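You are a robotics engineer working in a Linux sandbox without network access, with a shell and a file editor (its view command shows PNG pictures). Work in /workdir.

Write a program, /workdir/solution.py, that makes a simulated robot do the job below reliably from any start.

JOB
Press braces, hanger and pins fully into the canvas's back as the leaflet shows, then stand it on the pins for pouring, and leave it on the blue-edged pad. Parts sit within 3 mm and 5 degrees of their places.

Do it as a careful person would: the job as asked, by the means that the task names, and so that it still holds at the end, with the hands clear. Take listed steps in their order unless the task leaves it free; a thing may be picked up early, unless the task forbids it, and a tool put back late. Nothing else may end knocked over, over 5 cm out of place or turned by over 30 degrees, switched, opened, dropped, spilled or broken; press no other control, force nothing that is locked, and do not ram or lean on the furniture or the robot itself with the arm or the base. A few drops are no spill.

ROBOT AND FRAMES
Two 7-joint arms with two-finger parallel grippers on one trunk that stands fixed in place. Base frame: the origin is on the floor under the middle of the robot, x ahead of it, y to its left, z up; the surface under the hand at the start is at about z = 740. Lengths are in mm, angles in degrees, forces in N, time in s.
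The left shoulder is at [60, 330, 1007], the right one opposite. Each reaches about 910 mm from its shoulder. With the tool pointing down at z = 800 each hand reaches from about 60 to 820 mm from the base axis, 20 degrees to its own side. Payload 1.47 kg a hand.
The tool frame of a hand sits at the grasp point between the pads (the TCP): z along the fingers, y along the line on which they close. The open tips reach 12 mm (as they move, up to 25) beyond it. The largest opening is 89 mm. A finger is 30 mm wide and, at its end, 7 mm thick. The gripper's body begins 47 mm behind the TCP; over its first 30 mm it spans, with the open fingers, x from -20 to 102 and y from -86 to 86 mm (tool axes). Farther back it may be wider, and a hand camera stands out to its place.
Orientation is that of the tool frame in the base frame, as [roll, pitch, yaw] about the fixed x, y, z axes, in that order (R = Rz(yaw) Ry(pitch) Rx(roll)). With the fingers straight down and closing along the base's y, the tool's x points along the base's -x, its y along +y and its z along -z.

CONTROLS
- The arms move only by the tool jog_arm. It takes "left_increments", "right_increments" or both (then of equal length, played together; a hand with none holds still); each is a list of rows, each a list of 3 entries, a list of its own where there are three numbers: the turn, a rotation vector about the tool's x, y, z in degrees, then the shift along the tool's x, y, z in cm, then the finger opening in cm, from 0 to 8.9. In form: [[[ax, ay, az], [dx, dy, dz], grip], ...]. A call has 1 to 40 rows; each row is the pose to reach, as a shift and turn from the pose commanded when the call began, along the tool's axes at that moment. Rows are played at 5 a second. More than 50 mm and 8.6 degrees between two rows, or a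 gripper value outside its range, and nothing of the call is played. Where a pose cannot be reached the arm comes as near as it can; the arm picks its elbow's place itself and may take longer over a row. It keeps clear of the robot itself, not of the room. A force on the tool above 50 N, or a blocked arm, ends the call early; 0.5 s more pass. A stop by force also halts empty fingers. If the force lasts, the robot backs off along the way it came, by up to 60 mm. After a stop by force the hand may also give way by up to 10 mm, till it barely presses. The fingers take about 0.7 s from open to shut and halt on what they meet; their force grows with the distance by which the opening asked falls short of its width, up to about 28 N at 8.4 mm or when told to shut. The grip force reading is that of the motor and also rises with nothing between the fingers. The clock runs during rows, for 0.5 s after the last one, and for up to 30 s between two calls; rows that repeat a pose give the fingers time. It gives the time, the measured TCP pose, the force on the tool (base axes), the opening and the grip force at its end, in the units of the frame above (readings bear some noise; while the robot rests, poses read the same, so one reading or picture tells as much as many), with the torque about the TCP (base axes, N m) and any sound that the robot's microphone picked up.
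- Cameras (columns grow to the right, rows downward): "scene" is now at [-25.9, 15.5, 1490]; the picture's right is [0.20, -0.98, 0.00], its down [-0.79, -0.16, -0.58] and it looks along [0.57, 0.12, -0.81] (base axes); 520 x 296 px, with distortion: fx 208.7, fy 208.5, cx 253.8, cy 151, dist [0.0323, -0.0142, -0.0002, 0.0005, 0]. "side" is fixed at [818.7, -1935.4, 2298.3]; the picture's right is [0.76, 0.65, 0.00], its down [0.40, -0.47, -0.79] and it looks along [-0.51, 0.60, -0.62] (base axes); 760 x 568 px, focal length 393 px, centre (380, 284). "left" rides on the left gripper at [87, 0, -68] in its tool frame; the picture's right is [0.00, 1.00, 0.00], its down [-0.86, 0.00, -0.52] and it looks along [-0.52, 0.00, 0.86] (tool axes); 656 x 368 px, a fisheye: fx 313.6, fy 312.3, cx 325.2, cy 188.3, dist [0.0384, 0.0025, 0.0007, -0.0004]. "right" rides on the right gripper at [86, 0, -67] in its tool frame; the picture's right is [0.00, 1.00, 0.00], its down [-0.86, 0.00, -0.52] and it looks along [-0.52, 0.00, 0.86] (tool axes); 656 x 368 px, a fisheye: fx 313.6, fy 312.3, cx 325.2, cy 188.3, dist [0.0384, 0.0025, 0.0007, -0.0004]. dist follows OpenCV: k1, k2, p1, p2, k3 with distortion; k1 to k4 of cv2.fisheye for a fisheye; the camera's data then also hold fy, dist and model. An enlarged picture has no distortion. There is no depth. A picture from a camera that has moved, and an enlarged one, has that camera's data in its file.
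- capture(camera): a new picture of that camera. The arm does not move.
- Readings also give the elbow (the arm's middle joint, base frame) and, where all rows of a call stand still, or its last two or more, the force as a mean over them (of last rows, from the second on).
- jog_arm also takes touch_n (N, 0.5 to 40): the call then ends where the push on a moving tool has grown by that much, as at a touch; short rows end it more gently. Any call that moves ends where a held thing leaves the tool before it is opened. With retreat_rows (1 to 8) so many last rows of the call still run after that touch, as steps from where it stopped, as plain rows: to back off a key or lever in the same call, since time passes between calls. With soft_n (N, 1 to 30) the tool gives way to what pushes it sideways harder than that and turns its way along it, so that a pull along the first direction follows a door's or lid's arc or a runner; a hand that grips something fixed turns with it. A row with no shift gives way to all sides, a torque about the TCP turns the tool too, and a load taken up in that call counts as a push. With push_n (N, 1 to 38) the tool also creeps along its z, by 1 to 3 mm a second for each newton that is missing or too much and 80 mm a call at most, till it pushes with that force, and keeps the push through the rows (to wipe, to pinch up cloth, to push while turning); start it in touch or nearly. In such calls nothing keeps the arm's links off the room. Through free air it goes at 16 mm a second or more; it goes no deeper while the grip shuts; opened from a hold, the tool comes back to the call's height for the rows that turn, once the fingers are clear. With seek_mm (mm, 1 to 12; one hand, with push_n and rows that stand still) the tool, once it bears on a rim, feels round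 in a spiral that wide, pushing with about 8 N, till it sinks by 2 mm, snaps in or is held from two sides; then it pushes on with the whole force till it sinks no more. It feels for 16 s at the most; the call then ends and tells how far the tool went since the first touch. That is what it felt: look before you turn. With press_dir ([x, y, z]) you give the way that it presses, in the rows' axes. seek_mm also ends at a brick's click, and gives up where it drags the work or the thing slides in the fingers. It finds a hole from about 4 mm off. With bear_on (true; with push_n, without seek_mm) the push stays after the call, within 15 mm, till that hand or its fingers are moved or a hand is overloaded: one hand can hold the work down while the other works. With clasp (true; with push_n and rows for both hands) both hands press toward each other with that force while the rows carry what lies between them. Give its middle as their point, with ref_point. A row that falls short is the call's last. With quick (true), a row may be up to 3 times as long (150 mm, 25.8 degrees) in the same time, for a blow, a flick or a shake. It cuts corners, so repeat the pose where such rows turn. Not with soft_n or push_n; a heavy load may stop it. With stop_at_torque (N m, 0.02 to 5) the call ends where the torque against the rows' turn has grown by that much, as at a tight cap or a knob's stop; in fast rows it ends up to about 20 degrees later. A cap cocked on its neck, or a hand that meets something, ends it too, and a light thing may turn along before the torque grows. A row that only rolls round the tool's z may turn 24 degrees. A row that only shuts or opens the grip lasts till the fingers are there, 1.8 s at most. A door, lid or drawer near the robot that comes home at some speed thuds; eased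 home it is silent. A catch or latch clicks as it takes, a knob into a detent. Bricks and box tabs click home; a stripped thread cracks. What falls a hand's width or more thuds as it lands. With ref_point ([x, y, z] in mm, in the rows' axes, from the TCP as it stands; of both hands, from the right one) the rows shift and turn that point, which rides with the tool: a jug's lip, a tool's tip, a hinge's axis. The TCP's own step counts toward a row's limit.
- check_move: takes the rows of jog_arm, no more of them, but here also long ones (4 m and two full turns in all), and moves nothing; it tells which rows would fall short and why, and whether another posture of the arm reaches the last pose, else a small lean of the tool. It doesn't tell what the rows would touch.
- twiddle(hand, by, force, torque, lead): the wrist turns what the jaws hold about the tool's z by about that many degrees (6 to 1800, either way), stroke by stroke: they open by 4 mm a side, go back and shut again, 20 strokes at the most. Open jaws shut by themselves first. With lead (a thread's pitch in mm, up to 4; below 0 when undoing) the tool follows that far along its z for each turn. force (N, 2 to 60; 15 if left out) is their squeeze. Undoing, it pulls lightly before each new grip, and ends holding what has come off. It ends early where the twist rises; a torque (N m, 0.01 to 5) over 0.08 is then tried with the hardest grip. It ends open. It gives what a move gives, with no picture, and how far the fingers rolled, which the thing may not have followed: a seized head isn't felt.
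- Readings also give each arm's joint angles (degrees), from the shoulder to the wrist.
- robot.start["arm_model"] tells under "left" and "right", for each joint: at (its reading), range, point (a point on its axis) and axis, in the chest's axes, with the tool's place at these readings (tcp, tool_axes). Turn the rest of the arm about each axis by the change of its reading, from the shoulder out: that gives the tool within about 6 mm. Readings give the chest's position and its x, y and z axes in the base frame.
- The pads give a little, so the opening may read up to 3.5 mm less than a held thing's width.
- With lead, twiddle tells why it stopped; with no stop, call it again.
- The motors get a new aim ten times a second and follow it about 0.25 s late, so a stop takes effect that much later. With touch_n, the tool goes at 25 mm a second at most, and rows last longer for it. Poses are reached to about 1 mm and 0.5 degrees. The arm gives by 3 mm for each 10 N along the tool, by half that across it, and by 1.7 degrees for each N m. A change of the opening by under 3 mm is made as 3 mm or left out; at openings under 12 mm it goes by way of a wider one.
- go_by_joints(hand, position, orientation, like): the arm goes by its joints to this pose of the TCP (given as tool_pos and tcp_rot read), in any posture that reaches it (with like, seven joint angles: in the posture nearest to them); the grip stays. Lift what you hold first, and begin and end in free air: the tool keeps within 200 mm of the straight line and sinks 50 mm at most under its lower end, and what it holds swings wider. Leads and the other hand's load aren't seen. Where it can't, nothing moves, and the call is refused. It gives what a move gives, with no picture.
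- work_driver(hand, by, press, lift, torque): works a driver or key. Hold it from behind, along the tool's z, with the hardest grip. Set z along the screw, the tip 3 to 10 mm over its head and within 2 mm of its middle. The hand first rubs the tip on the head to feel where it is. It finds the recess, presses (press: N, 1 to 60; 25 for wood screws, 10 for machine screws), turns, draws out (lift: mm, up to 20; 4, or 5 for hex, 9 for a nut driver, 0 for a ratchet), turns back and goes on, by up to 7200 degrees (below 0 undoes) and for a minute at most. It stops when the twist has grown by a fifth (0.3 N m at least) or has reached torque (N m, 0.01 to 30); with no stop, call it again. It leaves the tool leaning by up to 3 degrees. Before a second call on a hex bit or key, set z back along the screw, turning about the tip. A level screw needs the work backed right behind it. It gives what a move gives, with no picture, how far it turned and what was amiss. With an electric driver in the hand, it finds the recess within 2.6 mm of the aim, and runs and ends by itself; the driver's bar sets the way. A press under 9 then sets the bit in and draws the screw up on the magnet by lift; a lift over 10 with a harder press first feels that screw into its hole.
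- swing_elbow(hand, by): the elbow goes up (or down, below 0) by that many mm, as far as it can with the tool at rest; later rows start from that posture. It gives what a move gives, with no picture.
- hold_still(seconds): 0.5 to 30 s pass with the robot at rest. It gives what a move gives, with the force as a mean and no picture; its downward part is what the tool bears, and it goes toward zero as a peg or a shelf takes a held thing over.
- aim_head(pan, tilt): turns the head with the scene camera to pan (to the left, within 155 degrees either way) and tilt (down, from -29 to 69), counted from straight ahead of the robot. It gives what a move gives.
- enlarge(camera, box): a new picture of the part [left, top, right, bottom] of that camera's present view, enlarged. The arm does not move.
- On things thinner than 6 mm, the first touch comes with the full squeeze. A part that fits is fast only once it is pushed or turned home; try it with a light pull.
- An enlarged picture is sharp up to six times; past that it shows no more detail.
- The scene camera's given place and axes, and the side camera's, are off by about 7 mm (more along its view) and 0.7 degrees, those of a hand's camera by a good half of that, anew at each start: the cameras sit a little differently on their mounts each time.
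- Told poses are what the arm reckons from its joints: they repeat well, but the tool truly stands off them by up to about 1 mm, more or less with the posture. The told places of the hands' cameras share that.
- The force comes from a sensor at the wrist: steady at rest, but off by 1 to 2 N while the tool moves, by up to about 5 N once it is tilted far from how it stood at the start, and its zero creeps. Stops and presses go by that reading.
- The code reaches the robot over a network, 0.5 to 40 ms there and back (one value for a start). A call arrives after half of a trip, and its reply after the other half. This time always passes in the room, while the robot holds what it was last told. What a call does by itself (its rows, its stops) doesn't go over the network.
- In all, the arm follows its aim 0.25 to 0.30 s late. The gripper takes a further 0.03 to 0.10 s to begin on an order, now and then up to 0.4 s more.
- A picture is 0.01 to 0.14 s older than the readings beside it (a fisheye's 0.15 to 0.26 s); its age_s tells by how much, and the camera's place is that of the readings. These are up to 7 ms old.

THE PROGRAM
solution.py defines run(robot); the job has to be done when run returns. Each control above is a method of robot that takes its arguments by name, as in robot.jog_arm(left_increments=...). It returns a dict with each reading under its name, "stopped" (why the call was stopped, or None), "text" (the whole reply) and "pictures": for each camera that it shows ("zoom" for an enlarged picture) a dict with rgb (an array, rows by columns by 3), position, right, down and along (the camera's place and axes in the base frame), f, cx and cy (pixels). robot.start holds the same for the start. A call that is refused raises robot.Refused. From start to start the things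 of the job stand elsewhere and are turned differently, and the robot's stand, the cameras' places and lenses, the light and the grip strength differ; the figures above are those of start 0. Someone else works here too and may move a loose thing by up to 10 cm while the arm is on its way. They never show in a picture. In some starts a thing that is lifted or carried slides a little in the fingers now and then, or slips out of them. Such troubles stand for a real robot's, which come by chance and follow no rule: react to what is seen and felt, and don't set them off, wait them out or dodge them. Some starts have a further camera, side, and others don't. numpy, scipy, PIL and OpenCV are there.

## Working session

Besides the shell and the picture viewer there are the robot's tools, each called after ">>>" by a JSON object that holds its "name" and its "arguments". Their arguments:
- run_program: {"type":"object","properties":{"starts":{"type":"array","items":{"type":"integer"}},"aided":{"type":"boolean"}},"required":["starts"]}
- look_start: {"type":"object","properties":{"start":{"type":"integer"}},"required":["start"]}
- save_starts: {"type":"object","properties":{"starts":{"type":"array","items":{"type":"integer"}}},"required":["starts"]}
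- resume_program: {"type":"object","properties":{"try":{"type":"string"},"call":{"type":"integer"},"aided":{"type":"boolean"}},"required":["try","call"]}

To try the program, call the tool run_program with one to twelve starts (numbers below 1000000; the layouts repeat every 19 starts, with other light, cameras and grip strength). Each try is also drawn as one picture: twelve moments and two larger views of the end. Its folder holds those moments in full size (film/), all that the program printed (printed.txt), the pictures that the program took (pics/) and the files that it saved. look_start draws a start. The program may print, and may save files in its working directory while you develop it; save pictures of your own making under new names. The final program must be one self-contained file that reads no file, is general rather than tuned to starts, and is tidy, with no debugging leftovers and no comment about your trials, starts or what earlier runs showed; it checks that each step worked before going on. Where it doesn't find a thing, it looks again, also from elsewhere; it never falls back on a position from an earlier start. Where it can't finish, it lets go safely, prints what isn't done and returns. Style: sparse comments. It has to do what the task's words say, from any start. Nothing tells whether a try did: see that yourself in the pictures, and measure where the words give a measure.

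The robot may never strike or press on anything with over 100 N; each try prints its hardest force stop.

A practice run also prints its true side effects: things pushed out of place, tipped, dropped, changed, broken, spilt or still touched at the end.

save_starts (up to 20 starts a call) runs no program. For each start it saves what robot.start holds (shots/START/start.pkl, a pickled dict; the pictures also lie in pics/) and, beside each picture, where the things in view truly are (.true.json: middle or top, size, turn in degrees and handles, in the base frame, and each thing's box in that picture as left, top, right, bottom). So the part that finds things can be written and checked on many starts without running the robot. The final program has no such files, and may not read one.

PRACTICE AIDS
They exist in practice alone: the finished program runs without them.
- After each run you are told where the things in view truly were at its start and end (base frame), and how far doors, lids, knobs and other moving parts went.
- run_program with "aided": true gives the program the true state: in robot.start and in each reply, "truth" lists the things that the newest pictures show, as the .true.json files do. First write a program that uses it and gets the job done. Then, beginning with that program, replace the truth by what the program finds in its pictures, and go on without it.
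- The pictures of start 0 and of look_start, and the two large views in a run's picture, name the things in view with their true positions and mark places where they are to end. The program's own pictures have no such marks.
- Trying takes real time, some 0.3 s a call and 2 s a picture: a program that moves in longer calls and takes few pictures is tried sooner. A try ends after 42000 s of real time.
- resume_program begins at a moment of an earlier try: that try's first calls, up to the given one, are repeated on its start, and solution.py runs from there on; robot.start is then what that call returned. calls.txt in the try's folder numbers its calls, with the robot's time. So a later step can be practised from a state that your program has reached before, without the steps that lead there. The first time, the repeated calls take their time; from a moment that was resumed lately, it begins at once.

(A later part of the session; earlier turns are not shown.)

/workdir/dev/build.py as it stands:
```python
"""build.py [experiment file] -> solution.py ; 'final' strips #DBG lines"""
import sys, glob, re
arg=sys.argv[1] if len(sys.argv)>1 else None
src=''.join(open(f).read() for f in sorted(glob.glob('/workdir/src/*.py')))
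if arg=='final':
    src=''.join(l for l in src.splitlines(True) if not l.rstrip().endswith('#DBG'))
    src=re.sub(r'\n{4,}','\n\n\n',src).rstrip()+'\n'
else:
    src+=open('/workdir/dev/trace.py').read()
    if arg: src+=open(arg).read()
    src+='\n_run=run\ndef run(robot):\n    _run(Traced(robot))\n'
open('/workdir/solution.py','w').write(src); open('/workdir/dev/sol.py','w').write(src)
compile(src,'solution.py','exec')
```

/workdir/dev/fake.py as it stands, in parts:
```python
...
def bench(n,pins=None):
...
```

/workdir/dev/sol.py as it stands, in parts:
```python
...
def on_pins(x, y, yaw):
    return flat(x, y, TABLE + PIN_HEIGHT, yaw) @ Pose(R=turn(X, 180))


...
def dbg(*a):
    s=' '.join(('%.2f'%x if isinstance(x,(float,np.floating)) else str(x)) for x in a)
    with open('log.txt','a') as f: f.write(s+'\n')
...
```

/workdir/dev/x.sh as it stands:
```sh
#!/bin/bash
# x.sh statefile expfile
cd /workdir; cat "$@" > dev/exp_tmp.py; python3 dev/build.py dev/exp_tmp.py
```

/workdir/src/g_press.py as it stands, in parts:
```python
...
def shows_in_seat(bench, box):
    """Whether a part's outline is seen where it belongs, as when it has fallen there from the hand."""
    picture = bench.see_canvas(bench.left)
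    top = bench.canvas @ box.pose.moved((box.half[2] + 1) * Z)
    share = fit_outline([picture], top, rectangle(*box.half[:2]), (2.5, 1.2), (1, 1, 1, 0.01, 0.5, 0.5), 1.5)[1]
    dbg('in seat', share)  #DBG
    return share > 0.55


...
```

```bash
cd /workdir && sed -i 's/    return share > 0.55$/    return share > 0.6/' src/g_press.py && cat > dev/exp_flip.py <<'EOF'
_stands=stands; _N={'low':0,'seg':0}
def stands(bench):
    s=_stands(bench)
    if _N['low']: return s
    return [(on_pins(bench.pad.p[0]+75,bench.pad.p[1]-25,83),0)]+[(a,c+30) for a,c in s]
_let=let_down
def let_down(*a):
    _N['low']+=1; _let(*a)
_sw=swing_canvas
def swing_canvas(hand,way):
    mv=hand.move
    def move(*p,**k):
        _N['seg']+=1
        if _N['seg'] in (4,11):
            dbg('INJECT slide')
            key=hand.side+'_increments'; still=lambda g:[[0,0,0],[0,0,0],g]
            hand.robot.jog_arm(**{key:[still(2.3)]*3}); hand.robot.jog_arm(**{key:[still(0)]*4})
        return mv(*p,**k)
    hand.move=move
    try: _sw(hand,way)
    finally: del hand.move
EOF
dev/x.sh runs/045_start42/state767.py dev/exp_flip.py
```

```text
(no output)
```

>>> {"name": "resume_program", "arguments": {"try": "runs/045_start42", "call": 767, "aided": true}}

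```text
start 42: the program ran to its end; ended at 1203 s after 120 calls; force stops 0; side effects: none; picture: runs/048_start42/film.png
truly, at the start (base frame, mm): blue-edged pad top [655.0, 120.0, 740.0], turned -90.0 degrees; pouring canvas middle [647.0, 158.0, 749.0], turned -95.0 degrees; long brace middle [595.0, 469.0, 765.0], turned 4.0 degrees; short brace middle [599.0, 413.0, 765.0], turned -86.0 degrees; sawtooth hanger middle [487.0, -200.0, 746.0], turned -164.0 degrees; red push pin middle [715.0, -93.0, 757.0], turned 80.0 degrees; red push pin middle [597.0, -309.0, 750.0], turned -35.0 degrees; red push pin middle [791.0, -179.0, 750.0], turned -103.0 degrees; red push pin middle [507.0, -294.0, 750.0], turned -161.0 degrees; pin block middle [625.0, -159.0, 750.0], turned -90.0 degrees; brace rest middle [597.0, 441.0, 750.0], turned -86.0 degrees
truly, at the end (base frame, mm): blue-edged pad top [655.0, 120.0, 740.0], turned -90.0 degrees; pouring canvas middle [650.0, 119.0, 782.0], turned 90.0 degrees; long brace middle [650.0, 119.0, 778.0], turned -90.0 degrees; short brace middle [650.0, 119.0, 778.0], turned -90.0 degrees; sawtooth hanger middle [776.0, 118.0, 773.0], turned 90.0 degrees; red push pin middle [530.0, 279.0, 762.0], turned -15.0 degrees; red push pin middle [769.0, -41.0, 762.0], turned -124.0 degrees; red push pin middle [528.0, -39.0, 762.0], turned -41.0 degrees; brace rest middle [597.0, 441.0, 750.0], turned -86.0 degrees
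While standing the canvas on its pins: the canvas does not stand on the pad.
The canvas stands on its pins on the pad.
```

```bash
cd /workdir && grep -v "^turning" runs/048_start42/log.txt | cut -c1-170 | sed 's/ q \[[^]]*\]//' | tail -n +22 | head -120
```

```text
  #790 1030s jog l [545.9, 138.1, 1054.7] [179.7, -29.2, -21.7] F [0.2, -0.4, 1.2] g 56.00   
  #791 1031s jog l [546.0, 137.9, 1054.8] [179.7, -29.3, -21.7] F [0.2, -0.7, 1.5] g 88.70   
  #793 pic {'camera': 'left', 'box': [149, 20, 496, 337]}
canvas 0.87 <[586.3 118.9 758. ] [-0.   0.  89.9]> [0.7431054401268576, 0.1942651881594579]
back up 2.05
   -> <[586.3 118.9 758. ] [-0.   0.  89.9]> [{'centre': [586.0, 119.0, 749.0], 'yaw': 90.0, 'tilt': 0}]
lay out <[585.2 118.9 758. ] [ 0.  -0.  89.9]> 1.08 0.00
  #794 1044s go_ l [299.4, 500.2, 1007.0] [179.9, 0.1, 35.1] F [0.3, -0.7, 1.5] g 88.70   
  #795 1045s jog l [299.9, 499.8, 1006.6] [-179.9, 0.1, 35.0] F [0.3, -0.4, 1.5] g 88.70   
  #796 1048s go_ r [561.4, -374.1, 1012.2] [180.0, -0.2, -17.0] F [0.4, -0.1, -0.8] g 35.10   
  #797 1050s go_ r [666.0, -41.1, 870.0] [-180.0, 0.2, 0.2] F [0.3, 0.4, -0.3] g 35.10   
  #798 1052s jog r [666.4, -39.1, 828.2] [-179.9, 0.0, -0.4] F [0.8, -0.2, -0.4] g 35.10   
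  #799 1053s jog r [666.4, -39.1, 828.2] [-179.9, 0.0, -0.4] F [0.7, -0.1, -0.4] g 56.00   
  #801 pic {'camera': 'right', 'box': [82, 0, 582, 368]}
check canvas <[587. 118. 758.] [-0.  -0.  89.8]> 0.75 [0.72 0.82]
  #802 1055s jog r [666.3, -41.4, 786.3] [-179.9, 0.0, -0.4] F [0.3, -0.3, -0.2] g 56.00   
  #803 1056s jog r [666.6, -40.9, 767.8] [179.6, -0.1, 0.1] F [0.2, -0.5, -0.5] g 56.00 {'touch_n': 6.0}  
  #804 1061s jog r [666.6, -41.1, 768.8] [179.8, -0.1, 0.1] F [-0.6, 1.2, 3.1] g 37.60   
  #805 1067s jog r [497.8, -39.6, 959.3] [-179.7, -75.8, -0.4] F [-0.8, -0.9, -6.4] g 37.60   
  #807 1069s jog l [300.4, 499.5, 1006.8] [-179.9, 0.1, 35.0] F [0.6, -0.5, 1.6] g 56.00   
  #808 1072s go_ l [477.4, 372.7, 1084.8] [177.4, 6.1, -26.1] F [0.5, -0.6, 1.4] g 56.00   
  #809 1073s go_ l [546.1, 119.5, 1080.8] [165.8, 0.3, -90.2] F [0.4, -0.7, 1.2] g 56.00   
  #810 1075s jog l [547.5, 118.6, 1081.2] [165.9, -0.3, -90.1] F [0.7, -0.6, 1.4] g 56.00   
  #811 1075s jog l [539.2, 118.7, 1048.5] [166.5, -0.2, -90.1] F [0.2, -0.6, 1.7] g 56.00   
  #812 1078s jog l [530.3, 118.8, 1012.2] [165.8, 0.2, -90.1] F [0.5, -0.6, 1.7] g 56.00 {'touch_n': 6.0}  
  #813 1082s jog l [530.5, 119.3, 1012.0] [165.9, 0.2, -90.0] F [2.7, 1.0, 1.7] g 18.10   
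  #814 1084s jog r [497.5, -39.1, 959.6] [-179.8, -76.2, -0.2] F [-0.8, -0.7, -3.6] g 55.70   
  #815 1088s jog r [443.7, -208.9, 974.9] [-179.8, 0.1, 0.1] F [0.1, 0.2, -0.3] g 55.70   
  #817 1091s go_ r [405.3, -379.4, 992.1] [-178.9, 0.7, -16.9] F [0.1, -0.3, -0.4] g 55.70   
  #818 1093s go_ r [299.9, -499.6, 1007.3] [180.0, -0.1, -34.8] F [1.2, 0.6, -0.4] g 55.70   
  #819 1094s jog r [299.3, -500.9, 1007.1] [179.9, 0.0, -35.2] F [0.7, -0.2, -0.7] g 55.70   
  #820 1095s jog l [529.8, 118.9, 1019.9] [166.1, -0.1, -90.0] F [-0.1, -0.3, -2.8] g 18.10   
swing -4.50 18.10
  #821 1096s jog l [559.6, 114.4, 1026.2] [171.0, -0.1, -90.9] F [0.5, -0.5, -2.6] g 18.10   
swing -4.30 18.10
  #822 1097s jog l [588.4, 111.2, 1027.5] [177.0, -0.7, -91.8] F [0.5, -0.4, -2.7] g 18.10   
swing -4.40 18.10
INJECT slide
  #823 1098s jog l [587.8, 111.0, 1028.5] [177.6, -0.6, -91.8] F [0.3, -0.6, 1.5] g 22.80   
  #824 1100s jog l [587.8, 111.0, 1028.5] [177.6, -0.6, -91.8] F [0.3, -0.6, 1.4] g 18.10   
  #825 1101s jog l [615.8, 106.8, 1028.0] [-177.6, -0.5, -92.8] F [-0.8, 0.3, 1.7] g 18.10   
swing 0.00 18.10
  #826 1102s jog l [615.5, 106.8, 1027.9] [-177.1, -0.4, -92.3] F [0.0, -0.4, 1.5] g 23.60   
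  #827 1103s jog l [617.1, 105.9, 1018.5] [-177.6, -0.5, -92.8] F [0.2, -0.6, 1.7] g 23.60   
  #828 1106s jog l [616.6, 106.2, 1017.8] [-177.9, -0.9, -92.9] F [-0.9, -1.0, 2.3] g 18.10   
  #829 1106s jog l [616.5, 107.1, 1028.0] [-177.2, -0.5, -92.8] F [0.4, -0.2, -2.6] g 18.10   
  #830 1108s jog l [644.9, 102.8, 1024.8] [-172.0, -0.6, -93.4] F [0.1, -0.4, -2.7] g 18.10   
swing -4.40 18.10
  #831 1109s jog l [673.8, 99.7, 1021.6] [-166.5, -0.5, -94.4] F [0.3, -0.3, -2.3] g 18.10   
swing -4.00 18.10
  #832 1110s jog l [702.3, 96.1, 1017.1] [-161.0, -0.6, -95.2] F [0.5, -0.4, -2.3] g 18.10   
swing -4.00 18.10
  #833 1111s jog l [731.6, 93.2, 1012.4] [-155.6, -0.1, -96.3] F [0.2, -0.4, -2.4] g 18.10   
swing -4.10 18.10
INJECT slide
  #834 1112s jog l [731.7, 93.3, 1013.3] [-155.4, -0.6, -96.2] F [0.0, -0.5, 1.7] g 22.80   
  #835 1114s jog l [731.7, 92.9, 1013.1] [-155.5, -0.6, -96.2] F [0.1, -0.5, 1.6] g 18.40   
  #836 1114s jog l [760.7, 89.3, 1005.7] [-150.4, -0.6, -96.8] F [-2.1, 0.4, 4.6] g 18.10   
swing 2.90 18.10
  #838 1117s jog l [761.4, 89.5, 1003.7] [-149.8, -0.5, -96.8] F [0.1, -0.5, 1.4] g 23.90   
  #839 1119s jog l [761.0, 90.1, 994.8] [-150.0, 0.0, -96.8] F [0.0, -0.1, 1.3] g 23.90   
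  #840 1122s jog l [761.2, 90.2, 996.1] [-150.2, 0.0, -96.9] F [-1.7, -0.1, 3.4] g 18.10   
  #841 1123s jog l [761.4, 90.0, 998.1] [-150.5, 0.2, -97.4] F [0.3, -0.2, -2.5] g 18.10   
  #843 1125s jog l [760.9, 89.7, 994.9] [-149.6, -0.1, -96.8] F [0.2, 0.3, 0.5] g 18.10 {'touch_n': 2.5} stopped in row 3 (left hand): the
landed [-0.47 -0.27  0.53] [0.2 0.3 0.5] 18.10
  #844 1129s jog l [654.8, 103.7, 919.6] [-122.5, 0.0, -97.2] F [0.6, -0.6, 0.7] g 18.10   
  #846 1130s jog l [654.2, 103.2, 917.6] [-121.7, 0.3, -96.9] F [-0.1, 0.0, 0.5] g 18.10   
  #847 1134s jog l [653.9, 102.9, 917.2] [-121.6, 0.1, -97.0] F [-0.1, -0.2, 0.6] g 56.40   
  #848 1138s jog l [607.2, 110.0, 795.0] [-121.7, 0.1, -96.9] F [0.3, -0.2, 2.0] g 56.00   
  #849 1140s jog l [555.9, 114.7, 823.0] [-122.2, 0.0, -97.0] F [0.6, 0.0, 1.9] g 56.00   
  #850 1141s jog l [555.0, 115.3, 932.6] [-122.2, 0.0, -97.0] F [0.5, 0.0, 1.7] g 56.00   
  #851 1142s go_ l [555.1, 114.4, 940.2] [-122.3, 0.0, -97.0] F [0.4, -0.2, 1.7] g 56.00   
  #852 1144s go_ l [615.7, 149.3, 891.7] [-150.5, -18.8, -54.4] F [0.6, -0.2, 1.7] g 56.00   
  #853 1146s go_ l [594.8, 135.8, 1115.5] [-179.9, -28.9, -20.0] F [0.7, 0.0, 1.8] g 56.00   
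  #854 1147s jog l [594.5, 137.3, 1116.1] [179.9, -29.2, -20.3] F [0.7, -0.3, 2.2] g 56.00   
  #855 1148s jog l [594.5, 137.2, 1116.1] [179.9, -29.2, -20.3] F [0.6, -0.1, 1.9] g 88.70   
  #857 pic {'camera': 'left', 'box': [111, 0, 536, 368]}
standing <[735.1  88.  789. ] [ 0. -0. 83.]> 0.93
back up 1.20
TROUBLE standing the canvas on its pins the canvas does not stand on the pad call 857
  #858 1152s jog l [572.1, 146.4, 1159.8] [179.9, -29.2, -20.3] F [0.7, 0.0, 1.9] g 88.70   
  #859 1153s jog l [594.3, 136.2, 1116.8] [179.9, -29.2, -20.3] F [0.8, -0.1, 2.1] g 88.70   
  #861 pic {'camera': 'left', 'box': [111, 0, 535, 368]}
standing <[735.2  88.6 788.8] [ 0.  0. 83.]> 0.93
back up 1.19
  #862 1158s go_ l [300.5, 499.9, 1007.0] [-179.9, 0.0, 34.9] F [0.7, -0.2, 1.7] g 88.70   
  #863 1159s jog l [299.4, 499.8, 1006.9] [-179.9, 0.0, 34.9] F [1.1, 0.0, 1.6] g 88.70   
  #864 1160s jog r [299.4, -501.0, 1007.1] [179.9, 0.0, -35.2] F [0.5, 0.2, -0.4] g 55.70   
  #865 1161s go_ r [549.9, -348.2, 1116.8] [134.5, -22.1, 15.5] F [1.0, 0.2, -1.3] g 55.70   
  #866 1163s go_ r [562.2, 110.2, 913.0] [122.0, 0.2, 82.8] F [-0.3, -1.3, -2.8] g 55.70   
  #867 1164s jog r [561.8, 108.8, 912.1] [122.2, -0.3, 83.4] F [-0.4, -0.2, -2.5] g 55.70   
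  #868 1165s jog r [562.0, 110.2, 822.7] [121.7, 0.0, 82.8] F [-0.2, -0.3, -2.3] g 55.70   
  #869 1168s jog r [612.5, 103.4, 790.9] [122.0, 0.1, 83.0] F [-0.3, -0.1, -2.3] g 55.70 {'touch_n': 4}  
  #870 1172s jog r [659.7, 98.8, 916.7] [122.1, 0.1, 83.0] F [-0.9, -0.1, -3.8] g 56.00   
  #871 1176s jog r [660.1, 98.1, 917.6] [121.8, 0.0, 83.0] F [-0.7, -0.3, -3.0] g 18.10   
  #872 1180s jog r [563.9, 118.8, 921.6] [122.5, -0.1, 90.4] F [-1.6, 0.5, -4.1] g 18.10   
  #873 1181s jog r [563.8, 118.8, 917.2] [121.3, 0.0, 89.7] F [-0.5, 0.4, -4.0] g 18.10   
  #874 1185s jog r [564.2, 118.4, 916.5] [121.8, 0.0, 89.7] F [-0.6, -0.5, -4.4] g 56.40   
  #875 1188s jog r [515.2, 119.7, 795.2] [121.8, 0.0, 89.8] F [-0.4, 0.2, -2.8] g 56.40   
  #876 1191s jog r [464.9, 119.2, 823.0] [122.3, 0.1, 89.8] F [-0.6, -0.3, -3.0] g 56.40   
  #877 1192s jog r [464.6, 118.3, 931.4] [122.4, 0.0, 90.0] F [-0.8, -0.6, -3.0] g 56.40   
  #879 1194s go_ r [520.7, -338.7, 1027.8] [139.2, -9.6, 19.6] F [1.3, -0.2, -1.1] g 56.40   
  #880 1196s go_ r [299.9, -500.3, 1007.0] [179.9, -0.4, -34.9] F [1.2, 0.4, 0.3] g 56.40   
  #881 1196s jog r [299.5, -499.8, 1006.9] [-180.0, 0.1, -34.9] F [0.9, 0.3, -0.7] g 56.40   
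  #882 1198s go_ l [595.0, 134.6, 1116.9] [-179.9, -29.1, -20.1] F [0.3, -0.4, 2.2] g 88.70   
  #883 1199s jog l [594.5, 138.4, 1116.2] [180.0, -29.1, -20.0] F [0.7, -0.2, 1.9] g 88.70   
  #885 pic {'camera': 'left', 'box': [113, 0, 537, 368]}
standing <[649.7 118.5 788.6] [-0.  -0.  89.6]> 0.96
back up 1.20
STATE 885 16 clock 1199.90
  #886 1202s go_ l [299.6, 500.2, 1007.4] [179.8, -0.1, 35.0] F [0.8, -0.1, 2.0] g 88.70   
  #887 1203s jog l [300.2, 500.0, 1007.0] [-180.0, 0.0, 34.9] F [0.9, -0.3, 1.6] g 88.70   
```

```bash
cd /workdir && python3 dev/build.py && echo ok
```

```text
ok
```

>>> {"name": "run_program", "arguments": {"starts": [56,62,63,64,65,66,67,68,69,70,71,72], "aided": true}}

```text
start 56: the program ran to its end; ended at 1002 s after 763 calls; force stops 1, the hardest at 50 N; side effects: none; picture: runs/049_start56/film.png
truly, at the start (base frame, mm): blue-edged pad top [505.0, 20.0, 740.0], turned -90.0 degrees; pouring canvas middle [526.0, -2.0, 749.0], turned 14.0 degrees; long brace middle [490.0, 399.0, 765.0], turned -22.0 degrees; short brace middle [468.0, 347.0, 765.0], turned -112.0 degrees; sawtooth hanger middle [666.0, -235.0, 746.0], turned -43.0 degrees; red push pin middle [361.0, -269.0, 750.0], turned 109.0 degrees; red push pin middle [534.0, -381.0, 750.0], turned -92.0 degrees; red push pin middle [504.0, -430.0, 750.0], turned -35.0 degrees; red push pin middle [366.0, -322.0, 750.0], turned 85.0 degrees; pin block middle [480.0, -295.0, 750.0], turned -90.0 degrees; brace rest middle [479.0, 373.0, 750.0], turned -112.0 degrees
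truly, at the end (base frame, mm): blue-edged pad top [505.0, 20.0, 740.0], turned -90.0 degrees; pouring canvas middle [494.0, -9.0, 781.0], turned 90.0 degrees; long brace middle [494.0, -9.0, 777.0], turned -90.0 degrees; short brace middle [494.0, -9.0, 777.0], turned -90.0 degrees; sawtooth hanger middle [620.0, -8.0, 772.0], turned 91.0 degrees; red push pin middle [616.0, -167.0, 762.0], turned -97.0 degrees; red push pin middle [372.0, 149.0, 762.0], turned -15.0 degrees; red push pin middle [375.0, -169.0, 761.0], turned -86.0 degrees; red push pin middle [613.0, 151.0, 762.0], turned -148.0 degrees; brace rest middle [479.0, 373.0, 750.0], turned -112.0 degrees; pin block middle [480.0, -295.0, 750.0], turned -90.0 degrees
The canvas stands on its pins on the pad.

start 62: the program ran to its end; ended at 1139 s after 836 calls; force stops 1, the hardest at 50 N; side effects: none; picture: runs/049_start62/film.png
truly, at the start (base frame, mm): blue-edged pad top [655.0, 170.0, 740.0], turned -90.0 degrees; pouring canvas middle [699.0, 174.0, 749.0], turned -90.0 degrees; long brace middle [648.0, 516.0, 765.0], turned 15.0 degrees; short brace middle [663.0, 462.0, 765.0], turned -75.0 degrees; sawtooth hanger middle [738.0, -289.0, 746.0], turned -80.0 degrees; red push pin middle [548.0, -229.0, 750.0], turned 141.0 degrees; red push pin middle [758.0, -80.0, 750.0], turned 31.0 degrees; red push pin middle [580.0, -221.0, 750.0], turned -123.0 degrees; red push pin middle [621.0, -255.0, 750.0], turned -33.0 degrees; pin block middle [630.0, -145.0, 750.0], turned -90.0 degrees
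truly, at the end (base frame, mm): blue-edged pad top [655.0, 170.0, 740.0], turned -90.0 degrees; pouring canvas middle [646.0, 143.0, 781.0], turned 90.0 degrees; long brace middle [646.0, 143.0, 777.0], turned -90.0 degrees; short brace middle [646.0, 143.0, 777.0], turned -90.0 degrees; sawtooth hanger middle [772.0, 143.0, 772.0], turned 89.0 degrees; red push pin middle [525.0, -16.0, 762.0], turned -34.0 degrees; red push pin middle [766.0, -16.0, 762.0], turned -169.0 degrees; red push pin middle [767.0, 302.0, 762.0], turned -109.0 degrees; brace rest middle [655.0, 489.0, 750.0], turned -75.0 degrees
While fitting the short brace: the short brace slipped in the fingers.
The canvas stands on its pins on the pad.

start 63: the program ran to its end; ended at 1240 s after 931 calls; force stops 0; side effects: none; picture: runs/049_start63/film.png
truly, at the start (base frame, mm): blue-edged pad top [705.0, 70.0, 740.0], turned -90.0 degrees; pouring canvas middle [665.0, 78.0, 749.0], turned 93.0 degrees; long brace middle [656.0, 422.0, 765.0], turned -2.0 degrees; short brace middle [654.0, 366.0, 765.0], turned -92.0 degrees; sawtooth hanger middle [810.0, -212.0, 746.0], turned 138.0 degrees; red push pin middle [527.0, -307.0, 750.0], turned -163.0 degrees; red push pin middle [650.0, -161.0, 750.0], turned 79.0 degrees; red push pin middle [593.0, -332.0, 750.0], turned -85.0 degrees; red push pin middle [572.0, -243.0, 750.0], turned -151.0 degrees; pin block middle [677.0, -234.0, 750.0], turned -93.0 degrees
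truly, at the end (base frame, mm): blue-edged pad top [705.0, 70.0, 740.0], turned -90.0 degrees; pouring canvas middle [658.0, 70.0, 781.0], turned 90.0 degrees; long brace middle [658.0, 70.0, 777.0], turned -90.0 degrees; short brace middle [658.0, 70.0, 777.0], turned -90.0 degrees; red push pin middle [538.0, -88.0, 762.0], turned 33.0 degrees; red push pin middle [779.0, -89.0, 762.0], turned 178.0 degrees; red push pin middle [779.0, 230.0, 762.0], turned -133.0 degrees; red push pin middle [538.0, 230.0, 762.0], turned -17.0 degrees
The canvas stands on its pins on the pad.

start 64: the program ran to its end; ended at 1301 s after 981 calls; force stops 0; side effects: none; picture: runs/049_start64/film.png
truly, at the start (base frame, mm): blue-edged pad top [655.0, -30.0, 740.0], turned -90.0 degrees; pouring canvas middle [677.0, 31.0, 749.0], turned 179.0 degrees; long brace middle [633.0, 290.0, 765.0], turned 3.0 degrees; short brace middle [636.0, 234.0, 765.0], turned -87.0 degrees; sawtooth hanger middle [683.0, -508.0, 746.0], turned -43.0 degrees; red push pin middle [521.0, -414.0, 750.0], turned -178.0 degrees; red push pin middle [648.0, -354.0, 750.0], turned -170.0 degrees; red push pin middle [767.0, -302.0, 750.0], turned -118.0 degrees; red push pin middle [659.0, -390.0, 750.0], turned -51.0 degrees; brace rest middle [634.0, 262.0, 750.0], turned -87.0 degrees; pin block middle [548.0, -329.0, 750.0], turned -90.0 degrees
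truly, at the end (base frame, mm): blue-edged pad top [655.0, -30.0, 740.0], turned -90.0 degrees; pouring canvas middle [647.0, -1.0, 781.0], turned 90.0 degrees; long brace middle [647.0, -1.0, 777.0], turned -90.0 degrees; short brace middle [647.0, -1.0, 777.0], turned -90.0 degrees; sawtooth hanger middle [773.0, 0.0, 772.0], turned 90.0 degrees; red push pin middle [527.0, -160.0, 761.0], turned 46.0 degrees; red push pin middle [525.0, 158.0, 762.0], turned -47.0 degrees; red push pin middle [766.0, 159.0, 762.0], turned -175.0 degrees; red push pin middle [768.0, -159.0, 762.0], turned 110.0 degrees; pin block middle [548.0, -329.0, 750.0], turned -90.0 degrees
While fitting the hanger: the hanger is not where it was.
While fitting the third pin: the pin slipped in the fingers.
While fitting the third pin: the pin slipped in the fingers.
The canvas stands on its pins on the pad.

start 65: the program ran to its end; ended at 1061 s after 818 calls; force stops 0; side effects: none; picture: runs/049_start65/film.png
truly, at the start (base frame, mm): blue-edged pad top [605.0, 170.0, 740.0], turned -90.0 degrees; pouring canvas middle [604.0, 153.0, 749.0], turned 105.0 degrees; long brace middle [558.0, 542.0, 765.0], turned -22.0 degrees; short brace middle [538.0, 490.0, 765.0], turned -112.0 degrees; sawtooth hanger middle [629.0, -116.0, 746.0], turned -38.0 degrees; red push pin middle [719.0, -131.0, 750.0], turned 77.0 degrees; red push pin middle [592.0, -199.0, 757.0], turned -3.0 degrees; red push pin middle [474.0, -240.0, 750.0], turned -113.0 degrees; red push pin middle [418.0, -257.0, 750.0], turned -177.0 degrees; pin block middle [490.0, -148.0, 750.0], turned -91.0 degrees; brace rest middle [548.0, 516.0, 750.0], turned -112.0 degrees
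truly, at the end (base frame, mm): blue-edged pad top [605.0, 170.0, 740.0], turned -90.0 degrees; pouring canvas middle [595.0, 142.0, 781.0], turned 90.0 degrees; long brace middle [595.0, 142.0, 777.0], turned -90.0 degrees; short brace middle [595.0, 142.0, 777.0], turned -90.0 degrees; sawtooth hanger middle [721.0, 142.0, 772.0], turned 90.0 degrees; red push pin middle [474.0, 302.0, 762.0], turned -44.0 degrees; red push pin middle [715.0, -17.0, 762.0], turned -134.0 degrees; red push pin middle [715.0, 301.0, 762.0], turned -113.0 degrees; red push pin middle [474.0, -16.0, 761.0], turned 31.0 degrees; brace rest middle [548.0, 516.0, 750.0], turned -112.0 degrees
The canvas stands on its pins on the pad.

start 66: the program ran to its end; ended at 1076 s after 814 calls; force stops 0; side effects: none; picture: runs/049_start66/film.png
truly, at the start (base frame, mm): blue-edged pad top [505.0, 20.0, 740.0], turned -90.0 degrees; pouring canvas middle [497.0, 46.0, 749.0], turned 97.0 degrees; long brace middle [550.0, 371.0, 765.0], turned -13.0 degrees; short brace middle [538.0, 316.0, 765.0], turned -103.0 degrees; sawtooth hanger middle [340.0, -419.0, 746.0], turned -1.0 degrees; red push pin middle [590.0, -350.0, 750.0], turned -176.0 degrees; red push pin middle [628.0, -291.0, 750.0], turned -139.0 degrees; red push pin middle [369.0, -319.0, 750.0], turned 178.0 degrees; red push pin middle [421.0, -427.0, 750.0], turned -91.0 degrees; pin block middle [480.0, -295.0, 750.0], turned -90.0 degrees; brace rest middle [544.0, 344.0, 750.0], turned -103.0 degrees
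truly, at the end (base frame, mm): blue-edged pad top [505.0, 20.0, 740.0], turned -90.0 degrees; pouring canvas middle [492.0, -9.0, 781.0], turned 90.0 degrees; long brace middle [492.0, -9.0, 777.0], turned -90.0 degrees; short brace middle [492.0, -9.0, 777.0], turned -90.0 degrees; sawtooth hanger middle [618.0, -9.0, 772.0], turned 90.0 degrees; red push pin middle [612.0, -168.0, 762.0], turned -87.0 degrees; red push pin middle [613.0, 150.0, 762.0], turned -120.0 degrees; red push pin middle [372.0, 150.0, 761.0], turned -14.0 degrees; red push pin middle [371.0, -168.0, 762.0], turned -116.0 degrees; pin block middle [480.0, -295.0, 750.0], turned -90.0 degrees; brace rest middle [544.0, 344.0, 750.0], turned -103.0 degrees
The canvas stands on its pins on the pad.

start 67: the program ran to its end; ended at 1048 s after 792 calls; force stops 0; side effects: none; picture: runs/049_start67/film.png
truly, at the start (base frame, mm): blue-edged pad top [705.0, -30.0, 740.0], turned -90.0 degrees; pouring canvas middle [692.0, 13.0, 749.0], turned -93.0 degrees; long brace middle [643.0, 341.0, 765.0], turned -8.0 degrees; short brace middle [635.0, 286.0, 765.0], turned -98.0 degrees; sawtooth hanger middle [559.0, -430.0, 746.0], turned -57.0 degrees; red push pin middle [821.0, -363.0, 750.0], turned -32.0 degrees; red push pin middle [655.0, -488.0, 750.0], turned -24.0 degrees; red push pin middle [779.0, -418.0, 750.0], turned -5.0 degrees; red push pin middle [549.0, -325.0, 750.0], turned -151.0 degrees; pin block middle [692.0, -334.0, 750.0], turned -99.0 degrees; brace rest middle [639.0, 313.0, 750.0], turned -98.0 degrees
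truly, at the end (base frame, mm): blue-edged pad top [705.0, -30.0, 740.0], turned -90.0 degrees; pouring canvas middle [681.0, -3.0, 781.0], turned 90.0 degrees; long brace middle [681.0, -3.0, 777.0], turned 90.0 degrees; short brace middle [681.0, -3.0, 777.0], turned 90.0 degrees; sawtooth hanger middle [807.0, -3.0, 772.0], turned 90.0 degrees; red push pin middle [560.0, 156.0, 762.0], turned -72.0 degrees; red push pin middle [801.0, 156.0, 762.0], turned -133.0 degrees; red push pin middle [801.0, -162.0, 762.0], turned -78.0 degrees; red push pin middle [560.0, -162.0, 762.0], turned 47.0 degrees
The canvas stands on its pins on the pad.

start 68: the program ran to its end; ended at 1134 s after 812 calls; force stops 1, the hardest at 50 N; side effects: none; picture: runs/049_start68/film.png
truly, at the start (base frame, mm): blue-edged pad top [505.0, 120.0, 740.0], turned -90.0 degrees; pouring canvas middle [539.0, 105.0, 749.0], turned 176.0 degrees; long brace middle [571.0, 474.0, 765.0], turned 3.0 degrees; short brace middle [574.0, 418.0, 765.0], turned -87.0 degrees; sawtooth hanger middle [338.0, -288.0, 746.0], turned 26.0 degrees; red push pin middle [402.0, -287.0, 750.0], turned -93.0 degrees; red push pin middle [517.0, -167.0, 770.0], turned 50.0 degrees; red push pin middle [544.0, -270.0, 750.0], turned -118.0 degrees; red push pin middle [523.0, -286.0, 750.0], turned -56.0 degrees; pin block middle [480.0, -195.0, 750.0], turned -90.0 degrees; brace rest middle [572.0, 446.0, 750.0], turned -87.0 degrees
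truly, at the end (base frame, mm): blue-edged pad top [505.0, 120.0, 740.0], turned -90.0 degrees; pouring canvas middle [498.0, 92.0, 781.0], turned 90.0 degrees; long brace middle [498.0, 92.0, 777.0], turned -90.0 degrees; short brace middle [498.0, 92.0, 777.0], turned -90.0 degrees; sawtooth hanger middle [624.0, 91.0, 772.0], turned 90.0 degrees; red push pin middle [617.0, -68.0, 762.0], turned -87.0 degrees; red push pin middle [376.0, -66.0, 761.0], turned -180.0 degrees; red push pin middle [378.0, 252.0, 762.0], turned -145.0 degrees; red push pin middle [619.0, 250.0, 761.0], turned -108.0 degrees; brace rest middle [572.0, 446.0, 750.0], turned -87.0 degrees; pin block middle [480.0, -195.0, 750.0], turned -90.0 degrees
The canvas stands on its pins on the pad.

start 69: the program ran to its end; ended at 1382 s after 1058 calls; force stops 0; side effects: none; picture: runs/049_start69/film.png
truly, at the start (base frame, mm): blue-edged pad top [605.0, 20.0, 740.0], turned -90.0 degrees; pouring canvas middle [641.0, 31.0, 749.0], turned -105.0 degrees; long brace middle [692.0, 359.0, 765.0], turned -1.0 degrees; short brace middle [692.0, 303.0, 765.0], turned -91.0 degrees; sawtooth hanger middle [467.0, -253.0, 746.0], turned 110.0 degrees; red push pin middle [466.0, -315.0, 750.0], turned -177.0 degrees; red push pin middle [653.0, -430.0, 750.0], turned -87.0 degrees; red push pin middle [421.0, -385.0, 750.0], turned -173.0 degrees; red push pin middle [534.0, -401.0, 756.0], turned -98.0 degrees; pin block middle [569.0, -338.0, 750.0], turned -104.0 degrees; brace rest middle [692.0, 331.0, 750.0], turned -91.0 degrees
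truly, at the end (base frame, mm): blue-edged pad top [605.0, 20.0, 740.0], turned -90.0 degrees; pouring canvas middle [593.0, -10.0, 782.0], turned 90.0 degrees; long brace middle [593.0, -10.0, 778.0], turned -90.0 degrees; short brace middle [593.0, -10.0, 778.0], turned -90.0 degrees; sawtooth hanger middle [719.0, -11.0, 773.0], turned 90.0 degrees; red push pin middle [474.0, 150.0, 762.0], turned -49.0 degrees; red push pin middle [712.0, -170.0, 762.0], turned -150.0 degrees; red push pin middle [471.0, -168.0, 762.0], turned -89.0 degrees; red push pin middle [715.0, 148.0, 762.0], turned -107.0 degrees; pin block middle [569.0, -338.0, 750.0], turned -104.0 degrees
While fitting the fourth pin: the pin is not where it was.
The canvas stands on its pins on the pad.

start 70: the program ran to its end; ended at 1457 s after 1118 calls; force stops 1, the hardest at 50 N; side effects: none; picture: runs/049_start70/film.png
truly, at the start (base frame, mm): blue-edged pad top [605.0, 120.0, 740.0], turned -90.0 degrees; pouring canvas middle [594.0, 154.0, 749.0], turned -91.0 degrees; long brace middle [581.0, 501.0, 765.0], turned 5.0 degrees; short brace middle [585.0, 445.0, 765.0], turned -85.0 degrees; sawtooth hanger middle [712.0, -189.0, 746.0], turned 86.0 degrees; red push pin middle [441.0, -161.0, 750.0], turned -125.0 degrees; red push pin middle [623.0, -98.0, 750.0], turned -73.0 degrees; red push pin middle [438.0, -195.0, 750.0], turned -162.0 degrees; red push pin middle [605.0, -224.0, 770.0], turned 170.0 degrees; pin block middle [590.0, -169.0, 750.0], turned -85.0 degrees; brace rest middle [583.0, 473.0, 750.0], turned -85.0 degrees
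truly, at the end (base frame, mm): blue-edged pad top [605.0, 120.0, 740.0], turned -90.0 degrees; pouring canvas middle [558.0, 120.0, 781.0], turned 90.0 degrees; long brace middle [558.0, 120.0, 777.0], turned -90.0 degrees; short brace middle [558.0, 120.0, 777.0], turned -90.0 degrees; sawtooth hanger middle [684.0, 119.0, 772.0], turned 90.0 degrees; red push pin middle [678.0, -40.0, 762.0], turned -161.0 degrees; red push pin middle [438.0, 279.0, 762.0], turned 133.0 degrees; red push pin middle [679.0, 278.0, 761.0], turned -131.0 degrees; red push pin middle [437.0, -39.0, 762.0], turned 6.0 degrees; brace rest middle [583.0, 473.0, 750.0], turned -85.0 degrees
While fitting the fourth pin: the pin slipped in the fingers.
While fitting the fourth pin: the fingers met something over the pin.
While fitting the fourth pin: the fingers met something over the pin.
The canvas stands on its pins on the pad.

start 71: the program ran to its end; ended at 1074 s after 809 calls; force stops 0; side effects: none; picture: runs/049_start71/film.png
truly, at the start (base frame, mm): blue-edged pad top [505.0, 120.0, 740.0], turned -90.0 degrees; pouring canvas middle [521.0, 140.0, 749.0], turned 16.0 degrees; long brace middle [472.0, 482.0, 765.0], turned 4.0 degrees; short brace middle [476.0, 426.0, 765.0], turned -86.0 degrees; sawtooth hanger middle [321.0, -138.0, 746.0], turned 1.0 degrees; red push pin middle [652.0, -170.0, 750.0], turned -13.0 degrees; red push pin middle [337.0, -216.0, 750.0], turned -136.0 degrees; red push pin middle [579.0, -168.0, 770.0], turned 122.0 degrees; red push pin middle [567.0, -296.0, 757.0], turned -81.0 degrees; pin block middle [518.0, -211.0, 750.0], turned -104.0 degrees; brace rest middle [474.0, 454.0, 750.0], turned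 -86.0 degrees; leaflet middle [852.0, 123.0, 873.0], turned -91.0 degrees
truly, at the end (base frame, mm): blue-edged pad top [505.0, 120.0, 740.0], turned -90.0 degrees; pouring canvas middle [495.0, 91.0, 781.0], turned 90.0 degrees; long brace middle [495.0, 91.0, 777.0], turned -90.0 degrees; short brace middle [495.0, 91.0, 777.0], turned -90.0 degrees; sawtooth hanger middle [621.0, 91.0, 772.0], turned 90.0 degrees; red push pin middle [616.0, -68.0, 762.0], turned 56.0 degrees; red push pin middle [616.0, 250.0, 761.0], turned -106.0 degrees; red push pin middle [375.0, -68.0, 761.0], turned 57.0 degrees; red push pin middle [375.0, 250.0, 762.0], turned -62.0 degrees; brace rest middle [474.0, 454.0, 750.0], turned -86.0 degrees; pin block middle [518.0, -211.0, 750.0], turned -104.0 degrees
While fitting the short brace: there was no room to grip the short brace.
The canvas stands on its pins on the pad.

start 72: the program ran to its end; ended at 1072 s after 795 calls; force stops 0; side effects: none; picture: runs/049_start72/film.png
truly, at the start (base frame, mm): blue-edged pad top [555.0, -30.0, 740.0], turned -90.0 degrees; pouring canvas middle [565.0, 9.0, 749.0], turned -85.0 degrees; long brace middle [620.0, 323.0, 765.0], turned 5.0 degrees; short brace middle [625.0, 267.0, 765.0], turned -85.0 degrees; sawtooth hanger middle [575.0, -391.0, 746.0], turned 91.0 degrees; red push pin middle [471.0, -458.0, 750.0], turned -96.0 degrees; red push pin middle [675.0, -317.0, 750.0], turned -169.0 degrees; red push pin middle [361.0, -226.0, 750.0], turned 111.0 degrees; red push pin middle [407.0, -432.0, 750.0], turned -156.0 degrees; pin block middle [445.0, -299.0, 750.0], turned -91.0 degrees; brace rest middle [623.0, 295.0, 750.0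], turned -85.0 degrees
truly, at the end (base frame, mm): blue-edged pad top [555.0, -30.0, 740.0], turned -90.0 degrees; pouring canvas middle [544.0, -30.0, 781.0], turned 90.0 degrees; long brace middle [544.0, -30.0, 777.0], turned -90.0 degrees; short brace middle [544.0, -30.0, 777.0], turned -90.0 degrees; sawtooth hanger middle [670.0, -30.0, 772.0], turned 90.0 degrees; red push pin middle [424.0, -190.0, 761.0], turned -104.0 degrees; red push pin middle [663.0, 129.0, 762.0], turned -130.0 degrees; red push pin middle [423.0, 128.0, 762.0], turned -74.0 degrees; red push pin middle [665.0, -189.0, 762.0], turned -134.0 degrees; pin block middle [445.0, -299.0, 750.0], turned -91.0 degrees
The canvas stands on its pins on the pad.
```

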